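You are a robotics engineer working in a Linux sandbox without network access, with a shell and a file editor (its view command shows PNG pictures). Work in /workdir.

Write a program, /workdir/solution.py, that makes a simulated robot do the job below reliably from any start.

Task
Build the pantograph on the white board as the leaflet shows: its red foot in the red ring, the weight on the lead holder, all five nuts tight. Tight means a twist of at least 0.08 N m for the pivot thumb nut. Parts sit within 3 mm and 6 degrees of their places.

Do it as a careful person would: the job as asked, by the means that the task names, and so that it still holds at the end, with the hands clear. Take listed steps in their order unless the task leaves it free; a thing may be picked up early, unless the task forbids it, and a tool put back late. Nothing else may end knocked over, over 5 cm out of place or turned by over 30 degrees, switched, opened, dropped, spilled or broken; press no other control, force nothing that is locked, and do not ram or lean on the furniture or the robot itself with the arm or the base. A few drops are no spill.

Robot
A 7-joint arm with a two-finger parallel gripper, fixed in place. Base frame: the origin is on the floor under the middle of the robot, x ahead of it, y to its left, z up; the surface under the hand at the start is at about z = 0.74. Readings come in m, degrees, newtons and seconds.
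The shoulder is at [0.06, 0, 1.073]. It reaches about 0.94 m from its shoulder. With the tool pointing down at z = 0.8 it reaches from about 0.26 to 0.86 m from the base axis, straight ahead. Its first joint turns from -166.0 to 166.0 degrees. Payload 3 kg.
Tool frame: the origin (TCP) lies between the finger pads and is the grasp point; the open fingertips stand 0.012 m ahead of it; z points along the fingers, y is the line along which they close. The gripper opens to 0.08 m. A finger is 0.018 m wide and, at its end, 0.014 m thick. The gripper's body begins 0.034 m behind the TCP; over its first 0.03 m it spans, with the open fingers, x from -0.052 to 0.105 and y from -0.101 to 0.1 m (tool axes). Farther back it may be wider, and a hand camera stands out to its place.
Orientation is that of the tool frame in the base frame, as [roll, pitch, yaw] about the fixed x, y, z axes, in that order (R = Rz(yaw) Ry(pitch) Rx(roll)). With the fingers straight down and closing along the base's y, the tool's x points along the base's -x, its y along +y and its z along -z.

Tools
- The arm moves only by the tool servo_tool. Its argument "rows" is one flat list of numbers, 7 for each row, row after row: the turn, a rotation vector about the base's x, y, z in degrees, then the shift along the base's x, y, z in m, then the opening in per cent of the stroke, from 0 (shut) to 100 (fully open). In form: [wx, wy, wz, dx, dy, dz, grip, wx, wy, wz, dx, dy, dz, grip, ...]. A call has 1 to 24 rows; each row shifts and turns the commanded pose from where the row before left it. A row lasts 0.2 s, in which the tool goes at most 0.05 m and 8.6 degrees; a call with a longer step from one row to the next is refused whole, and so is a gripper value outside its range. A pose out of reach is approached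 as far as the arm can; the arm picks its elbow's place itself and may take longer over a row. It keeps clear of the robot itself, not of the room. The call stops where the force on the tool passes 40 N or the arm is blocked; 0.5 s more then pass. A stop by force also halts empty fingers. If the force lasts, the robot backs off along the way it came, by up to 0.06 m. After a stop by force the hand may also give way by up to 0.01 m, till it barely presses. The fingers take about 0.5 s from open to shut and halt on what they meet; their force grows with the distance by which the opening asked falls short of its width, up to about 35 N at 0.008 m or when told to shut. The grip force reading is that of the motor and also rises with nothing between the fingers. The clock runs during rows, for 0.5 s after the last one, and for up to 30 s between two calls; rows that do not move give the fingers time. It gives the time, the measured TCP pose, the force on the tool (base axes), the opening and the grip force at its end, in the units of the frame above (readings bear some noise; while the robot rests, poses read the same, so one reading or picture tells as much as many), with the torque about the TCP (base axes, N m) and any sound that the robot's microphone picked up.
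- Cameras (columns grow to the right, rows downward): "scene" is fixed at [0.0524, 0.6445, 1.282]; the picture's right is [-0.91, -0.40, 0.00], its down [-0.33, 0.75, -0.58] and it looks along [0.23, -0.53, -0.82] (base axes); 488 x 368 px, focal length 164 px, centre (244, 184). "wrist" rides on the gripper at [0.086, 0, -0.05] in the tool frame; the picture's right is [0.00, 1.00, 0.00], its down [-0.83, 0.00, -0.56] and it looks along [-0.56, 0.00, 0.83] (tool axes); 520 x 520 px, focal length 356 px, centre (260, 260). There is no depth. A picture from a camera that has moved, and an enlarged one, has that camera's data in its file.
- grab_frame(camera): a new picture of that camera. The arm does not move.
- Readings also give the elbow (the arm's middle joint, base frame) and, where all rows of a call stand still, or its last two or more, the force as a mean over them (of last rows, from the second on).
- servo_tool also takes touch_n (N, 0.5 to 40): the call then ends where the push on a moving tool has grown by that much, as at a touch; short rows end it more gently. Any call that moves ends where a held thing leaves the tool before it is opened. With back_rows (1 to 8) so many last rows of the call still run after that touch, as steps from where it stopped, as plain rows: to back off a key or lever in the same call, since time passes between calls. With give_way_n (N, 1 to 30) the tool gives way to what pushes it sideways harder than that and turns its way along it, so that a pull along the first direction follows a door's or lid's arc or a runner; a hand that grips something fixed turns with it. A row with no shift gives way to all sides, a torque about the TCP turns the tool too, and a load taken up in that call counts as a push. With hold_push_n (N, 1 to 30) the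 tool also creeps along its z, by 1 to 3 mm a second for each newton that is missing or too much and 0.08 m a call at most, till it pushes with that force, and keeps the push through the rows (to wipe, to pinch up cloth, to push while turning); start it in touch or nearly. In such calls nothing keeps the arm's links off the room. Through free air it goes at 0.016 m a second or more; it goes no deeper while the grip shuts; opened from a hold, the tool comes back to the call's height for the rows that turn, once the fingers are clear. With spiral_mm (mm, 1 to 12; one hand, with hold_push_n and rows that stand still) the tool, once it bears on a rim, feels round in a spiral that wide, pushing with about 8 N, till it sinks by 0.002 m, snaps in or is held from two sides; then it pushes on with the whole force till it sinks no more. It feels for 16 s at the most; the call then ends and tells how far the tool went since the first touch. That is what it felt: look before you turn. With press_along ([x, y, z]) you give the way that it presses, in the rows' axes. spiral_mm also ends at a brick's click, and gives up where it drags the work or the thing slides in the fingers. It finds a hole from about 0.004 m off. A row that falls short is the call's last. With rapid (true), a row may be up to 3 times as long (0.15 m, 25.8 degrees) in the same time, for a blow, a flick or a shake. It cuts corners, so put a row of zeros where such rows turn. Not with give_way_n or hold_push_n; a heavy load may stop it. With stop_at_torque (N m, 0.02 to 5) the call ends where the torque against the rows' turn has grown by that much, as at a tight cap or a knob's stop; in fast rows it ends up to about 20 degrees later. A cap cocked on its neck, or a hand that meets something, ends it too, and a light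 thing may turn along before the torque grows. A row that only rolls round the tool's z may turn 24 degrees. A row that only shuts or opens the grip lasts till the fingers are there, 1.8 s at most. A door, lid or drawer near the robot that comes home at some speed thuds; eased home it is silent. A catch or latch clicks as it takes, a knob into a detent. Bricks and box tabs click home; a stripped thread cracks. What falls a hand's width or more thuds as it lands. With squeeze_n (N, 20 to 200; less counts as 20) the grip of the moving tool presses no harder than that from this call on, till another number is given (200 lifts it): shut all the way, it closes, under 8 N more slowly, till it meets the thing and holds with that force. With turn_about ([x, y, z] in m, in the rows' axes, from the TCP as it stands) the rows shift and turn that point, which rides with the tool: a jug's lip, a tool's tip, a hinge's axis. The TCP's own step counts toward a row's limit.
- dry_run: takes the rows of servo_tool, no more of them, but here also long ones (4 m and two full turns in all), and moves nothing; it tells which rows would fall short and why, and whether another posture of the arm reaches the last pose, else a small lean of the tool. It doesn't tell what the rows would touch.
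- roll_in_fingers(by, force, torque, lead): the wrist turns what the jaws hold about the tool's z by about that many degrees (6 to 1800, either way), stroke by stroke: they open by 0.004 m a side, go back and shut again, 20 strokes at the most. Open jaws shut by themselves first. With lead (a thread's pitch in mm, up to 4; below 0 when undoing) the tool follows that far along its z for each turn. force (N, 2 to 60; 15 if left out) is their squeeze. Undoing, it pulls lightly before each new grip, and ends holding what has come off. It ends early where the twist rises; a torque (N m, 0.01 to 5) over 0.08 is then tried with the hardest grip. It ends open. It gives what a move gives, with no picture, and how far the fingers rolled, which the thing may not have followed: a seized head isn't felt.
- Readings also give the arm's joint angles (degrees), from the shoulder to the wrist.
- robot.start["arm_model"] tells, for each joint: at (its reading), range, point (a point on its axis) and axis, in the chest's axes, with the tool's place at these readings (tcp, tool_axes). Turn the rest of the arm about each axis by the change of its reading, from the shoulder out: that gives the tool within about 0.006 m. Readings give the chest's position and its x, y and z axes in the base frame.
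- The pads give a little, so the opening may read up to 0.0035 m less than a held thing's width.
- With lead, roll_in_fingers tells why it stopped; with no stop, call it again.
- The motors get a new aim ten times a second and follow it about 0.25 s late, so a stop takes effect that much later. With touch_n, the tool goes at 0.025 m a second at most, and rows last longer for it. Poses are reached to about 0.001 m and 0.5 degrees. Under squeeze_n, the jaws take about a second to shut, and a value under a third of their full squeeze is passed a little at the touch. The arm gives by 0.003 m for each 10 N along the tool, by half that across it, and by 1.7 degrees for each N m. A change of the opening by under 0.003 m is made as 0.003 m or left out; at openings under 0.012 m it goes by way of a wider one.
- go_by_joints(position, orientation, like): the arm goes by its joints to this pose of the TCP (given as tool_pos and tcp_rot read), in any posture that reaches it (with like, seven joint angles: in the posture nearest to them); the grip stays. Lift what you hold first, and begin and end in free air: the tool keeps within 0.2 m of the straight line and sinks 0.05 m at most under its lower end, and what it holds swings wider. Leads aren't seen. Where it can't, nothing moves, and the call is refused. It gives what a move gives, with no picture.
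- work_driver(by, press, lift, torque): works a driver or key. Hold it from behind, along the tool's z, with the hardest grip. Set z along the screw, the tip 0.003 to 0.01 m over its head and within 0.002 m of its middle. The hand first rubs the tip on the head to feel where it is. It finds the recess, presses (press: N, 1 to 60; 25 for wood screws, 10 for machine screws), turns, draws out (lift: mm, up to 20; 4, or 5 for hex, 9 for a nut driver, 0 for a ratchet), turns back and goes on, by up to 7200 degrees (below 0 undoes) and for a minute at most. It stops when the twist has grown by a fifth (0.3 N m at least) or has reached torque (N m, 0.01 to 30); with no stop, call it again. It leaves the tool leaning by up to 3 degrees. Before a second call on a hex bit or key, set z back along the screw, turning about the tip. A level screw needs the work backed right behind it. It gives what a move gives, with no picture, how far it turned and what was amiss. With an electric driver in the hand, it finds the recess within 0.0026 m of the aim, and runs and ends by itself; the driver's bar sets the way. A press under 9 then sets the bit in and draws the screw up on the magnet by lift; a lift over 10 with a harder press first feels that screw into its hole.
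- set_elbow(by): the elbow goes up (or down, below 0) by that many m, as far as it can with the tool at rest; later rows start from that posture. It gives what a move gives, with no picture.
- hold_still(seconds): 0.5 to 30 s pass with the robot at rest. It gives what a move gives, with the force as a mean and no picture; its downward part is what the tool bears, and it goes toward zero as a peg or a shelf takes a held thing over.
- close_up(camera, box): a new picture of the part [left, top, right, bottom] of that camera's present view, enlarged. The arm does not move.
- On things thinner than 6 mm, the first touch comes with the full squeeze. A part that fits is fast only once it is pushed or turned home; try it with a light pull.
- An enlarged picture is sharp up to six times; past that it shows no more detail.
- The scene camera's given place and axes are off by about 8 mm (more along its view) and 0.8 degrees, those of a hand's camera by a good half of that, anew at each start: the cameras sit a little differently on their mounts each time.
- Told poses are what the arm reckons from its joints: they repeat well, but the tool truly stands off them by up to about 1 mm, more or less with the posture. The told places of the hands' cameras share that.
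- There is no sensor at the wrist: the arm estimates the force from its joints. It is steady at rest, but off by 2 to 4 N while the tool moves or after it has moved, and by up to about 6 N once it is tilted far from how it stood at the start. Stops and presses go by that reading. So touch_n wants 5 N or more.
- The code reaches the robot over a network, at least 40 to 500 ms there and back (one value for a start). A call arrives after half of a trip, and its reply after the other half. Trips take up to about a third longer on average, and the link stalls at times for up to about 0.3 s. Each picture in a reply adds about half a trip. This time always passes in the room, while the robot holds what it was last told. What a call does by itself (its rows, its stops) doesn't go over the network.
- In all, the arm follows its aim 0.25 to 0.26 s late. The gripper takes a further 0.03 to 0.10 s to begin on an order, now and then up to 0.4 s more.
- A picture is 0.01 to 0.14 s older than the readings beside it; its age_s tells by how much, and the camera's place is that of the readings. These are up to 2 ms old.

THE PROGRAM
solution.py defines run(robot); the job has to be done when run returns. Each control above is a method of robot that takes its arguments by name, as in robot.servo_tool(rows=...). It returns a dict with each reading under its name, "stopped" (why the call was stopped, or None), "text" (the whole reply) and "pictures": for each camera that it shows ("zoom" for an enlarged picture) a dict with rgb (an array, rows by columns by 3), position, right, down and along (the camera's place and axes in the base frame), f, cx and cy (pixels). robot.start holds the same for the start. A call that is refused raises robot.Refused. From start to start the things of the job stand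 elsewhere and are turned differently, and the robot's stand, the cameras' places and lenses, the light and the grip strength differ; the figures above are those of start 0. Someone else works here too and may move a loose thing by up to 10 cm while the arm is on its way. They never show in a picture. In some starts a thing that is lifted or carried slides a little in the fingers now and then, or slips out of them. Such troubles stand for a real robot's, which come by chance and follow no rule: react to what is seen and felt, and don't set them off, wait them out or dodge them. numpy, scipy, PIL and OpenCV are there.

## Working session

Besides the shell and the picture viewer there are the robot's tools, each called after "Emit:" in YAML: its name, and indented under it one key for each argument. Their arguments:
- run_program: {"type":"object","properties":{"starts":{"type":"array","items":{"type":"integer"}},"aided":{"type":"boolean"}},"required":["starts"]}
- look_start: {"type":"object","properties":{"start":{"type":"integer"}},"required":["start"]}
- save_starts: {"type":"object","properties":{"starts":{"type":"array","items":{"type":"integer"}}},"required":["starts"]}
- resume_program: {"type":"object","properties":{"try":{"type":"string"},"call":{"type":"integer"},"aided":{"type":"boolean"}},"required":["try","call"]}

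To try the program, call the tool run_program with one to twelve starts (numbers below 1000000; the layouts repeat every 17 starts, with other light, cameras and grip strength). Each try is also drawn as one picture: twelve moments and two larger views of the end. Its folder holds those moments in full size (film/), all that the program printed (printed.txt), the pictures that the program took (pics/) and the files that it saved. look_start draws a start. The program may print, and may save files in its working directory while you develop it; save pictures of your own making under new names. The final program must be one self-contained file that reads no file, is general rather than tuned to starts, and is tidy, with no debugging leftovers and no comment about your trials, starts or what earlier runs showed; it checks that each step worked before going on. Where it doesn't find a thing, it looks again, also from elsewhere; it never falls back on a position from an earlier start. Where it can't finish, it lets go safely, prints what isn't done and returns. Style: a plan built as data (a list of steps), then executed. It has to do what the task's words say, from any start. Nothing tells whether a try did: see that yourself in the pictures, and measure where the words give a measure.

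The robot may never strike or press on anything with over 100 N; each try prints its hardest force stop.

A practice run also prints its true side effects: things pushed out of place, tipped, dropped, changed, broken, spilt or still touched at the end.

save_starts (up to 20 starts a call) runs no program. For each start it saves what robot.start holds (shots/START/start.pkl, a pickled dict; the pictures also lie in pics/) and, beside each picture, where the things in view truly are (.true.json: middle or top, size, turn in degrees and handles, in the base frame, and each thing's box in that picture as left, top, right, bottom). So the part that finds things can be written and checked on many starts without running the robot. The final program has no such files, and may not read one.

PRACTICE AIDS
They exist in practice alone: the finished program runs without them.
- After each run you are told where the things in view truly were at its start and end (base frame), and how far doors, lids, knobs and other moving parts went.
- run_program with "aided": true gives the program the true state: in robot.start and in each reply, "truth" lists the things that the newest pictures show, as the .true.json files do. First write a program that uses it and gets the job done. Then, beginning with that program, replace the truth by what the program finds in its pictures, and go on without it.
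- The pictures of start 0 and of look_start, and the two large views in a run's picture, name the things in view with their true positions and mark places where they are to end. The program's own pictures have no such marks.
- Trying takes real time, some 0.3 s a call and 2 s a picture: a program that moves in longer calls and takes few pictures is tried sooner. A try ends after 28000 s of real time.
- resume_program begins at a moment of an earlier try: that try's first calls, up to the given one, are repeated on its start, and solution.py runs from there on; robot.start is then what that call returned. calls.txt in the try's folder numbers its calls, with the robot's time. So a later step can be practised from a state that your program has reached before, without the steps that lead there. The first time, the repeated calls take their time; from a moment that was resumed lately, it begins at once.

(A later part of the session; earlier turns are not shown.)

```bash
cd /workdir && sed -n 1,62p dev/src/c_board.py && cat dev/ed.py && cat dev/build.py
```

```text
# ---------------------------------------------------------------------------------------------
# Finding the board and calibrating the camera on its printed outline
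# ---------------------------------------------------------------------------------------------

# Where the camera looks, its heading from straight out, and the hand's lean.
CALIBRATION_VIEWS = [((0, 0), 0, 25), ((110, 0), -85, 20), ((110, 0), 0, 0), ((-110, 0), 0, -10),
                     ((-90, 0), 90, 10), ((0, 0), 175, 25), ((70, 0), 175, 0)]


def outline_samples():
    """Points on the long printed lines, clear of crossings, post and drawing, and their directions."""
    lines = []
    for a, b in ((POST, APEX), (APEX, LEAD), (RING, RIGHT), (RING, LEFT)):
        along = unit(b - a)
        for side in (-1, 1):
            lines.append((a + side * OUTLINE_HALF * np.array([-along[1], along[0]]), along, np.linalg.norm(b - a)))
    points, directions = [], []
    for start, along, length in lines:
        for s in np.arange(0, length, 4.0):
            p = start + s * along
            crossing = any(abs(along @ d) < 0.9 and abs(d[0] * (p - o)[1] - d[1] * (p - o)[0]) < 6
                           for o, d, _ in lines)
            joint = min(np.linalg.norm(p - j) for j in (LEFT, RIGHT, APEX)) < 25
            if not (crossing or joint or np.linalg.norm(p - POST) < 35 or np.linalg.norm(p - RING) < 55):
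                points.append([*p, 0.0])
                directions.append([*along, 0.0])
    return np.array(points), np.array(directions)


def plane_grid(centre, half, z, step):
    xs = np.arange(centre[0] - half[0], centre[0] + half[0], step)
    ys = np.arange(centre[1] - half[1], centre[1] + half[1], step)
    x, y = np.meshgrid(xs, ys)
    return np.stack([x, y, np.broadcast_to(z, x.shape)], -1)


def match_outline(view):
    """The share of the outline that shows at its best place in this view, and that place."""
    red = cv2.GaussianBlur(view.log[..., 0], (0, 0), 0.6)
    ridge = cv2.morphologyEx(red, cv2.MORPH_BLACKHAT, np.ones((7, 7), np.uint8))
    paper = cv2.dilate(cv2.GaussianBlur(view.log, (0, 0), 1.5), np.ones((5, 5), np.uint8))
    white = paper[..., 2].copy() - paper[..., 0] > -0.45
    lines = np.clip((ridge - 0.06) / 0.06, 0, 1) * white
    step, reach = 2.0, 110
    axis = view.camera[:3, 2]
    middle = view.eye - axis * view.eye[2] / axis[2]
    grid = plane_grid(middle, (500, 500), 0.0, step)
    flat = sample(cv2.dilate(lines.astype(np.float32), np.ones((2, 2), np.uint8)), view.project(grid))
    flat = cv2.dilate(flat * view.sees(grid), np.ones((3, 3), np.uint8))
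    flat = cv2.GaussianBlur(flat, (0, 0), 1.0)
    points, directions = outline_samples()
    across = np.cross(UP, directions)
    best = (0.0, None)
    for yaw in range(0, 360, 2):
        kernel = np.zeros((2 * reach + 1, 2 * reach + 1), np.float32)
        for offset, weight in ((0, 1.0), (-12, -0.5), (12, -0.5)):
            cells = np.round((points + offset * across) @ turn([0, 0, yaw]).T / step).astype(int) + reach
            np.add.at(kernel, (cells[:, 1], cells[:, 0]), weight / len(points))
        score = cv2.filter2D(flat, -1, kernel, borderType=cv2.BORDER_CONSTANT)
        cell = np.unravel_index(score.argmax(), score.shape)
        if score[cell] > best[0]:
            best = (float(score[cell]), flat_pose(grid[cell], 0.0, yaw))
def sub(path, old, new, count=1):
    path = '/workdir/dev/src/' + path if '/' not in path else path
    s = open(path).read()
    assert old in s, (path, old)
    open(path, 'w').write(s.replace(old, new, count))
import sys, glob, re
final = '--final' in sys.argv
extra = [a for a in sys.argv[1:] if not a.startswith('--')]
s = ''.join(open(f).read() for f in sorted(glob.glob('/workdir/dev/src/*.py')))
if final:
    s = ''.join(l for l in s.splitlines(True) if not l.rstrip().endswith('#DBG')).rstrip() + '\n'
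else:
    s += '\n\n' + open('/workdir/dev/debug.py').read()
    for e in extra: s += '\n\n' + open(e).read()
open('/workdir/dev/lib.py' if '--lib' in sys.argv else '/workdir/solution.py', 'w').write(s)
```

```bash
cd /workdir && wc -l dev/src/*.py dev/*.py
```

```text
   128 dev/src/a_head.py
   222 dev/src/b_arm.py
   177 dev/src/c_board.py
   165 dev/src/d_shapes.py
   203 dev/src/e_fit.py
   109 dev/src/f_spot.py
   209 dev/src/g_bench.py
   133 dev/src/h_plan.py
   441 dev/src/i_work.py
   116 dev/src/j_run.py
    31 dev/base.py
    10 dev/build.py
    64 dev/debug.py
     5 dev/ed.py
     5 dev/embed.py
  1967 dev/lib.py
     9 dev/mont.py
    26 dev/off.py
    10 dev/sheet.py
     6 dev/x_nut.py
    33 dev/x_survey.py
    20 dev/x_try.py
    18 dev/x_wrist.py
  4107 total
```

```bash
cd /workdir && cat dev/src/a_head.py dev/src/b_arm.py dev/src/c_board.py
```

```text
"""Builds the pantograph kit on its drawing board, in the order of the leaflet.

Lengths are in mm and angles in degrees. Poses are 4 x 4 matrices in the kit frame: its origin is the
middle of the white board's top, x runs from the post to the lead and y towards the leaflet.
"""
from collections import Counter
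from contextlib import suppress
from dataclasses import dataclass
from functools import lru_cache

import cv2
import numpy as np
from scipy.optimize import least_squares
from scipy.spatial.transform import Rotation

# ---------------------------------------------------------------------------------------------
# The kit
# ---------------------------------------------------------------------------------------------

TRAY_Z, TABLE_Z = -10.0, -19.0
BOARD_HALF, TRAY_HALF = (195.0, 131.0), (430.0, 165.0)
TABLE_IN_BASE = 740.0
PITCH = 120.0
POST, RING, LEAD = np.array([-155.0, -75.0]), np.array([0.0, -75.0]), np.array([155.0, -75.0])
APEX = RING + [0.0, np.sqrt((2 * PITCH) ** 2 - 155.0 ** 2)]
LEFT, RIGHT = (POST + APEX) / 2, (APEX + LEAD) / 2
OUTLINE_HALF = 14.0
UP = np.array([0.0, 0.0, 1.0])


class Trouble(Exception):
    """A step did not work out."""


class BadHold(Trouble):
    """The part in the fingers has to be put down and taken anew."""


class Disturbed(Trouble):
    """What was built before is no longer as it should be."""


# ---------------------------------------------------------------------------------------------
# Geometry
# ---------------------------------------------------------------------------------------------

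def unit(v):
    v = np.asarray(v, float)
    return v / (np.linalg.norm(v, axis=-1, keepdims=True) + 1e-12)


def turn(vector):
    return Rotation.from_rotvec(np.asarray(vector, float), degrees=True).as_matrix()


def turn_of(matrix):
    return Rotation.from_matrix(matrix).as_rotvec(degrees=True)


def pose(position=(0, 0, 0), rotation=None):
    out = np.eye(4)
    out[:3, 3] = position
    if rotation is not None:
        out[:3, :3] = rotation
    return out


def flat_pose(xy, z, yaw=0.0):
    return pose([xy[0], xy[1], z], turn([0, 0, yaw]))


def inverse(frame):
    return pose(-frame[:3, :3].T @ frame[:3, 3], frame[:3, :3].T)


def apply(frame, points):
    return np.asarray(points, float) @ frame[:3, :3].T + frame[:3, 3]


def shifted(frame, offset):
    return pose(frame[:3, 3] + offset, frame[:3, :3])


def raised(frame, height):
    return shifted(frame, height * UP)


def nudged(frame, change):
    """The frame shifted, and turned about its own origin."""
    return pose(frame[:3, 3] + change[:3, 3], change[:3, :3] @ frame[:3, :3])


def gap(start, end):
    return end[:3, 3] - start[:3, 3], turn_of(end[:3, :3] @ start[:3, :3].T)


def bearing(v):
    return float(np.degrees(np.arctan2(v[1], v[0])))


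def towards(angle):
    return np.array([np.cos(np.radians(angle)), np.sin(np.radians(angle)), 0.0])


def wrap(angle, low=-180.0):
    return (angle - low) % 360.0 + low


def angle_between(a, b):
    return float(np.degrees(np.arccos(np.clip(unit(a) @ unit(b), -1, 1))))


def hand_rotation(heading, lean=0.0):
    """Fingers down, camera looking towards heading; a positive lean lifts the camera's side."""
    return turn([0, 0, heading]) @ turn([0, lean, 0]) @ np.diag([-1.0, 1.0, -1.0])


def heading_of(frame):
    return bearing(frame[:3, 1]) - 90.0


def floor_at(points):
    """Height of the board, the tray or the table under these points."""
    x, y = np.abs(np.asarray(points)[..., 0]), np.abs(np.asarray(points)[..., 1])
    on_tray = np.where((x <= TRAY_HALF[0]) & (y <= TRAY_HALF[1]), TRAY_Z, TABLE_Z)
    return np.where((x <= BOARD_HALF[0]) & (y <= BOARD_HALF[1]), 0.0, on_tray)


# ---------------------------------------------------------------------------------------------
# The arm and its camera
# ---------------------------------------------------------------------------------------------

def camera_pose(picture):
    axes = np.array([picture["right"], picture["down"], picture["along"]]).T
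    return pose(1000 * np.array(picture["position"]), Rotation.from_matrix(axes).as_matrix())


def tool_pose(reply):
    rotation = Rotation.from_euler("xyz", reply["tcp_rot"], degrees=True).as_matrix()
    return pose(1000 * np.array(reply["tool_pos"]), rotation)


class View:
    """A picture, with the poses of the camera and the tool that took it."""

    def __init__(self, picture, camera, tool):
        self.rgb = np.asarray(picture["rgb"])
        self.log = np.log(self.rgb.astype(np.float32) + 12.0)
        self.focal = picture["f"]
        self.centre = np.array([picture["cx"], picture["cy"]]) - 0.5
        self.told = camera_pose(picture)
        self.camera, self.tool = camera, tool
        self.opening = 80.0
        self.blockers, self.fields, self.smoothed = [], {}, {}

    def smooth(self, blur):
        blur = round(float(blur) * 2) / 2
        if blur not in self.smoothed:
            self.smoothed[blur] = cv2.GaussianBlur(colour_boost(self.log), (0, 0), blur)
        return self.smoothed[blur]

    @property
    def eye(self):
        return self.camera[:3, 3]

    def project(self, points):
        local = (np.asarray(points, float) - self.eye) @ self.camera[:3, :3]
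        return local[..., :2] / np.maximum(local[..., 2:], 1.0) * self.focal + self.centre

    def inside(self, pixels, margin=2):
        size = np.array(self.rgb.shape[1::-1])
        return ((pixels >= margin) & (pixels <= size - 1 - margin)).all(-1)

    def behind_fingers(self, points):
        """Whether a finger lies on the line of sight to each point."""
        back = inverse(self.tool)
        eye, rays = apply(back, self.eye), apply(back, points)
        rays = rays - eye + 1e-9
        half, hidden = self.opening / 2, False
        for side in (-1, 1):
            for inner, outer, wide, top, tip in FINGER_BOXES:
                a = (np.array([-wide - 1, side * (half + inner - 0.5), top]) - eye) / rays
                b = (np.array([wide + 1, side * (half + outer + 2), tip + 1]) - eye) / rays
                enter, leave = np.minimum(a, b).max(-1), np.maximum(a, b).min(-1)
                hidden = hidden | ((enter < leave) & (enter < 1))
        return hidden

    def behind_blockers(self, points):
        hidden = np.zeros(len(points), bool)
        for shape, place in self.blockers:
            back = inverse(place)
            hidden |= shape.hides(apply(back, self.eye), apply(back, points), -0.5)
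        return hidden

    def sees(self, points, margin=2):
        points = np.asarray(points, float)
        shown = np.array(self.inside(self.project(points), margin))
        shown[shown] = ~self.behind_fingers(points[shown])
        return shown


def sample(image, pixels):
    grid = np.asarray(pixels, np.float32)
    flat = grid.reshape(grid.shape[0], -1, 2)
    values = cv2.remap(image, flat[..., 0], flat[..., 1], cv2.INTER_LINEAR, borderMode=cv2.BORDER_REPLICATE)
    return values.reshape(grid.shape[:-1] + image.shape[2:])


# A finger as boxes: inner and outer face from the pad, half width, upper and lower end along the tool's z.
FINGER_BOXES = [(0.0, 14.0, 9.0, -10.0, 12.0), (5.0, 27.0, 11.0, -40.0, -6.0)]
FINGERTIP = 12.0
SHOULDER = np.array([60.0, 0.0, 1073.0])
FLANGE = np.array([0.0, 0.0, -210.0])
WRIST_RANGE = (270.0, 704.0)


class Arm:
    """Moves the tool in the kit frame and takes pictures with the hand camera."""

    def __init__(self, robot):
        self.robot = robot
        self.reply = robot.start
        self.measured = tool_pose(robot.start)
        self.bias = np.eye(4)
        self.commanded = self.measured.copy()
        self.opening = 1000 * robot.start["gripper_width"]
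        picture = robot.start["pictures"]["wrist"]
        self.mount = inverse(self.measured) @ camera_pose(picture)
        self.lens = picture
        self.correction = np.eye(4)
        self.kit = pose([0, 0, TABLE_IN_BASE - TABLE_Z])

    @property
    def tool(self):
        return inverse(self.kit) @ self.measured

    @property
    def aim(self):
        return inverse(self.kit) @ self.commanded

    @property
    def width(self):
        return 1000 * self.reply["gripper_width"]

    @property
    def camera_in_tool(self):
        return self.mount @ self.correction

    def outward(self, point):
        """The heading that points from the shoulder to this point."""
        return bearing(np.asarray(point)[:2] - apply(inverse(self.kit), SHOULDER)[:2])

    def wrist_turn(self, tool):
        """How far the hand is turned from pointing outward, within the range of the last joint."""
        return wrap(heading_of(tool) - self.outward(apply(tool, FLANGE)), -135.0)

    def reaches(self, tool, slack=0.0):
        along, flange = tool[:3, 2], apply(tool, FLANGE) - apply(inverse(self.kit), SHOULDER)
        wrist = np.linalg.norm(flange - 88 * unit(flange - (flange @ along) * along))
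        return WRIST_RANGE[0] - slack < wrist < WRIST_RANGE[1] + slack

    def call(self, control, **arguments):
        self.reply = getattr(self.robot, control)(**arguments)
        self.measured = nudged(tool_pose(self.reply), self.bias)
        trace(control, arguments, self.reply)  #DBG
        return self.reply

    def between(self, start, end, step, step_turn=8.0):
        """Poses from start to end, turning the way that the wrist's range allows."""
        wound = -self.reply["joint angles"][6]
        change = self.wrist_turn(end) - wound - wrap(self.wrist_turn(start) - wound)
        sweep = (wrap(self.outward(apply(end, FLANGE)) - self.outward(apply(start, FLANGE)))
                 + (wrap(change) if abs(wrap(change)) < 20 else change))
        rest = turn_of(turn([0, 0, -sweep]) @ end[:3, :3] @ start[:3, :3].T)
        shift = end[:3, 3] - start[:3, 3]
        count = int(max(1, np.ceil(np.linalg.norm(shift) / step),
                        np.ceil((abs(sweep) + np.linalg.norm(rest)) / step_turn)))
        return [pose(start[:3, 3] + s * shift, turn([0, 0, s * sweep]) @ turn(s * rest) @ start[:3, :3])
                for s in np.arange(1, count + 1) / count]

    def follow(self, poses, **options):
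        """Runs through the poses, a row each. Returns why the robot stopped, or None."""
        for first in range(0, len(poses), 24):
            rows, way = [], [self.commanded] + [self.kit @ target for target in poses[first:first + 24]]
            for shift, twist in map(gap, way, way[1:]):
                rows += [*twist, *shift / 1000, min(100.0, self.opening / 0.8)]
            stopped = self.call("servo_tool", rows=[float(v) for v in rows], **options)["stopped"]
            self.commanded = self.measured.copy() if stopped else way[-1]
            if stopped:
                return stopped
        self.settle(0.3)
        return None

    def settle(self, share):
        """Draws the reckoned command towards the measured pose, which scatters about the true command."""
        shift, twist = gap(self.commanded, self.measured)
        if np.linalg.norm(shift) > 4 or np.linalg.norm(twist) > 2:
            share = 1.0
        self.commanded = nudged(self.commanded, pose(share * shift, turn(share * twist)))

    def move(self, *targets, step=40.0, **options):
        poses, start = [], self.aim
        for target in targets:
            poses += self.between(start, target, step)
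            start = target
        return self.follow(poses, **options)

    def grip(self, opening, **options):
        self.opening = opening
        self.follow([self.aim], **options)

    def roll(self, by, torque, lead):
        """Rolls what is between the fingers about their axis. Returns why that stopped early, or None."""
        stopped = self.call("roll_in_fingers", by=by, force=15, torque=torque, lead=lead)["stopped"]
        self.commanded, self.opening = self.measured.copy(), self.width
        return stopped

    def view_of(self, picture):
        """The picture as a view. Its camera data tell the tool's pose best, so the readings are tied to them."""
        tool = camera_pose(picture) @ inverse(self.mount)
        shift, twist = gap(self.measured, tool)
        change = pose(shift, turn(twist))
        self.bias, self.commanded, self.measured = nudged(self.bias, change), nudged(self.commanded, change), tool
        told = inverse(self.kit) @ camera_pose(picture)
        view = View(picture, told @ self.correction, told @ inverse(self.mount))
        view.opening = self.width
        return view

    def photo(self, points=None, border=0.0):
        """A picture of the whole view, or one enlarged on these points and a border round them."""
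        if points is not None:
            whole = View(self.lens, self.tool @ self.camera_in_tool, self.tool)
            points = np.atleast_2d(points)
            pixels = whole.project(points)
            grow = border * whole.focal / ((points - whole.eye) @ whole.camera[:3, 2]).clip(30)[:, None]
            size = whole.rgb.shape[0]
            low, high = (pixels - 1.2 * grow).min(0).clip(0, size), (pixels + 1.2 * grow).max(0).clip(0, size)
            side = int(max(size / 6 + 1, (high - low).max()))
            if side < 0.9 * size:
                left, top = (int(v) for v in ((low + high - side) / 2).clip(0, size - side))
                reply = self.robot.close_up(camera="wrist", box=[left, top, left + side, top + side])
                return self.view_of(reply["pictures"]["zoom"])
        return self.view_of(self.robot.grab_frame(camera="wrist")["pictures"]["wrist"])

    def looking(self, point, distance, heading, lean):
        """The tool pose whose camera has the point in mid-picture."""
        rotation = hand_rotation(heading, lean)
        return pose(np.asarray(point) - rotation @ apply(self.camera_in_tool, (0, 0, distance)), rotation)


# ---------------------------------------------------------------------------------------------
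# Finding the board and calibrating the camera on its printed outline
# ---------------------------------------------------------------------------------------------

# Where the camera looks, its heading from straight out, and the hand's lean.
CALIBRATION_VIEWS = [((0, 0), 0, 25), ((110, 0), -85, 20), ((110, 0), 0, 0), ((-110, 0), 0, -10),
                     ((-90, 0), 90, 10), ((0, 0), 175, 25), ((70, 0), 175, 0)]


def outline_samples():
    """Points on the long printed lines, clear of crossings, post and drawing, and their directions."""
    lines = []
    for a, b in ((POST, APEX), (APEX, LEAD), (RING, RIGHT), (RING, LEFT)):
        along = unit(b - a)
        for side in (-1, 1):
            lines.append((a + side * OUTLINE_HALF * np.array([-along[1], along[0]]), along, np.linalg.norm(b - a)))
    points, directions = [], []
    for start, along, length in lines:
        for s in np.arange(0, length, 4.0):
            p = start + s * along
            crossing = any(abs(along @ d) < 0.9 and abs(d[0] * (p - o)[1] - d[1] * (p - o)[0]) < 6
                           for o, d, _ in lines)
            joint = min(np.linalg.norm(p - j) for j in (LEFT, RIGHT, APEX)) < 25
            if not (crossing or joint or np.linalg.norm(p - POST) < 35 or np.linalg.norm(p - RING) < 55):
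                points.append([*p, 0.0])
                directions.append([*along, 0.0])
    return np.array(points), np.array(directions)


def plane_grid(centre, half, z, step):
    xs = np.arange(centre[0] - half[0], centre[0] + half[0], step)
    ys = np.arange(centre[1] - half[1], centre[1] + half[1], step)
    x, y = np.meshgrid(xs, ys)
    return np.stack([x, y, np.broadcast_to(z, x.shape)], -1)


def match_outline(view):
    """The share of the outline that shows at its best place in this view, and that place."""
    red = cv2.GaussianBlur(view.log[..., 0], (0, 0), 0.6)
    ridge = cv2.morphologyEx(red, cv2.MORPH_BLACKHAT, np.ones((7, 7), np.uint8))
    paper = cv2.dilate(cv2.GaussianBlur(view.log, (0, 0), 1.5), np.ones((5, 5), np.uint8))
    white = paper[..., 2].copy() - paper[..., 0] > -0.45
    lines = np.clip((ridge - 0.06) / 0.06, 0, 1) * white
    step, reach = 2.0, 110
    axis = view.camera[:3, 2]
    middle = view.eye - axis * view.eye[2] / axis[2]
    grid = plane_grid(middle, (500, 500), 0.0, step)
    flat = sample(cv2.dilate(lines.astype(np.float32), np.ones((2, 2), np.uint8)), view.project(grid))
    flat = cv2.dilate(flat * view.sees(grid), np.ones((3, 3), np.uint8))
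    flat = cv2.GaussianBlur(flat, (0, 0), 1.0)
    points, directions = outline_samples()
    across = np.cross(UP, directions)
    best = (0.0, None)
    for yaw in range(0, 360, 2):
        kernel = np.zeros((2 * reach + 1, 2 * reach + 1), np.float32)
        for offset, weight in ((0, 1.0), (-12, -0.5), (12, -0.5)):
            cells = np.round((points + offset * across) @ turn([0, 0, yaw]).T / step).astype(int) + reach
            np.add.at(kernel, (cells[:, 1], cells[:, 0]), weight / len(points))
        score = cv2.filter2D(flat, -1, kernel, borderType=cv2.BORDER_CONSTANT)
        cell = np.unravel_index(score.argmax(), score.shape)
        if score[cell] > best[0]:
            best = (float(score[cell]), flat_pose(grid[cell], 0.0, yaw))
    return best


def image_normals(view, points, directions):
    pixels = view.project(points)
    along = unit(view.project(points + 0.1 * directions) - pixels)
    return pixels, along, np.stack([-along[:, 1], along[:, 0]], -1)


def peak_offsets(profiles, index):
    """Parabolic refinement of one peak in each row."""
    rows, index = np.arange(len(index)), index.clip(1, profiles.shape[1] - 2)
    before, at, after = (profiles[rows, index + k] for k in (-1, 0, 1))
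    return index + np.clip(0.5 * (before - after) / np.minimum(before - 2 * at + after, -1e-9), -1, 1)


def find_lines(view, points, directions, reach):
    """For each point of the outline: whether a thin dark line is near it, where, and its normal."""
    pixels, along, normals = image_normals(view, points, directions)
    offsets = np.arange(-reach - 4, reach + 4.01, 0.25)
    across = pixels[:, None] + offsets[None, :, None] * normals[:, None]
    red = np.ascontiguousarray(view.log[..., 0])
    profiles = cv2.GaussianBlur(sum(sample(red, across + k * along[:, None]) for k in (-1, 0, 1)) / 3, (0, 1), 2.5)
    before, at, after = profiles[:, :-32], profiles[:, 16:-16], profiles[:, 32:]
    depth = (before + after) / 2 - at
    index = depth.argmax(1)
    found = (np.minimum(before, after) - at)[np.arange(len(index)), index] > 0.05
    offset = offsets[16] + 0.25 * peak_offsets(depth, index)
    return found & view.sees(points, 8) & ~view.behind_blockers(points), pixels + offset[:, None] * normals, normals


def calibrate(arm, views, reaches, height_doubt=0.01):
    """Fits the board's pose and the camera's mounting error to the views. Returns the median miss."""
    points, directions = outline_samples()
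    first_kit, first_correction = arm.kit, arm.correction
    prior = np.array([30, 30, height_doubt, 10] + ([8] * 3 + [1] * 3 if len(views) > 2 else [0.01] * 6))

    def place(x):
        arm.kit = first_kit @ flat_pose(x[:2], x[2], x[3])
        arm.correction = first_correction @ pose(x[4:7], turn(x[7:]))
        for view in views:
            view.camera = inverse(arm.kit) @ view.told @ arm.correction
            view.tool = inverse(arm.kit) @ view.told @ inverse(arm.mount)

    def misses(x, seen):
        place(x)
        return np.concatenate([((view.project(points[ok]) - pixels[ok]) * normals[ok]).sum(1)
                               for view, (ok, pixels, normals) in zip(views, seen)] + [x / prior])

    x = np.zeros(10)
    for reach in reaches:
        place(x)
        seen = [find_lines(view, points, directions, reach) for view in views]
        fit = least_squares(misses, x, args=(seen,), loss="soft_l1", f_scale=0.4)
        x = fit.x
    place(x)
    if len(fit.fun) < 0.5 * sum(np.count_nonzero(~view.behind_blockers(points)) for view in views):
        return np.inf
    return float(np.median(np.abs(fit.fun)))


def find_board(arm):
    """Looks round over the table till the printed outline shows, then calibrates on it."""
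    first = arm.outward(arm.tool[:3, 3])
    arm.grip(80.0)
    for swing in (None, 0, 30, -30, 60, -60, 90, -90):
        if swing is not None:
            heading = float(np.clip(first + swing, -100, 100))
            place = SHOULDER * [1, 1, 0] + 420 * towards(heading) + 370 * UP
            here = arm.aim
            arm.move(pose([*here[:2, 3], max(here[2, 3], 340)], here[:3, :3]), pose(place, hand_rotation(heading, 12)))
        view = arm.photo()
        score, place = match_outline(view)
        print("outline", swing, round(score, 2), file=_log)  #DBG
        if score > 0.45:
            unknown = arm.kit
            arm.kit = arm.kit @ place
            if calibrate(arm, [view], (8, 5, 3)) < 1.5:
                break
            arm.kit = unknown
    else:
        raise Trouble("the drawing board was not found")
    outward = arm.outward([0, 0])
    for distance in (230, 270):
        views, mounts = [], []
        for target, heading, lean in CALIBRATION_VIEWS:
            arm.move(arm.looking([*target, 0], distance + 2 * lean, outward + heading, lean))
            views.append(arm.photo())
            mounts.append(inverse(tool_pose(arm.reply)) @ views[-1].told)
            if len(views) == 1:
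                calibrate(arm, views, (10, 5, 3))
        mounts = np.array(mounts)
        arm.mount = pose(mounts[:, :3, 3].mean(0), Rotation.from_matrix(mounts[:, :3, :3]).mean().as_matrix())
        if calibrate(arm, views, (16, 8, 4), 3.0) < 0.6:
            break
    else:
        raise Trouble("the camera could not be calibrated on the board")
    print("calibrated", arm.kit[:3, 3].round(2), round(bearing(arm.kit[:3, 0]), 2), arm.camera_in_tool[:3, 3].round(2), turn_of(arm.correction[:3, :3]).round(2), file=_log)  #DBG
    arm.opening = 30.0
    for spot in ((0, 15), (-120, 60)):
        level = pose([*spot, FINGERTIP], hand_rotation(outward))
        arm.move(raised(level, 60), raised(level, 25))
        arm.photo()
        arm.move(raised(level, 7), step=5)
        touched = arm.move(raised(level, -7), step=0.7, touch_n=6)
        height = arm.tool[2, 3] - FINGERTIP
        arm.move(raised(level, 60))
        if touched and abs(height) < 6:
            arm.kit = raised(arm.kit, height)
            miss = calibrate(arm, views, (8, 4, 3))
            print("touched", round(miss, 3), arm.kit[:3, 3].round(2), round(bearing(arm.kit[:3, 0]), 2), arm.camera_in_tool[:3, 3].round(2), turn_of(arm.correction[:3, :3]).round(2), file=_log)  #DBG
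            return
    raise Trouble("the board was not felt where it was seen")
```

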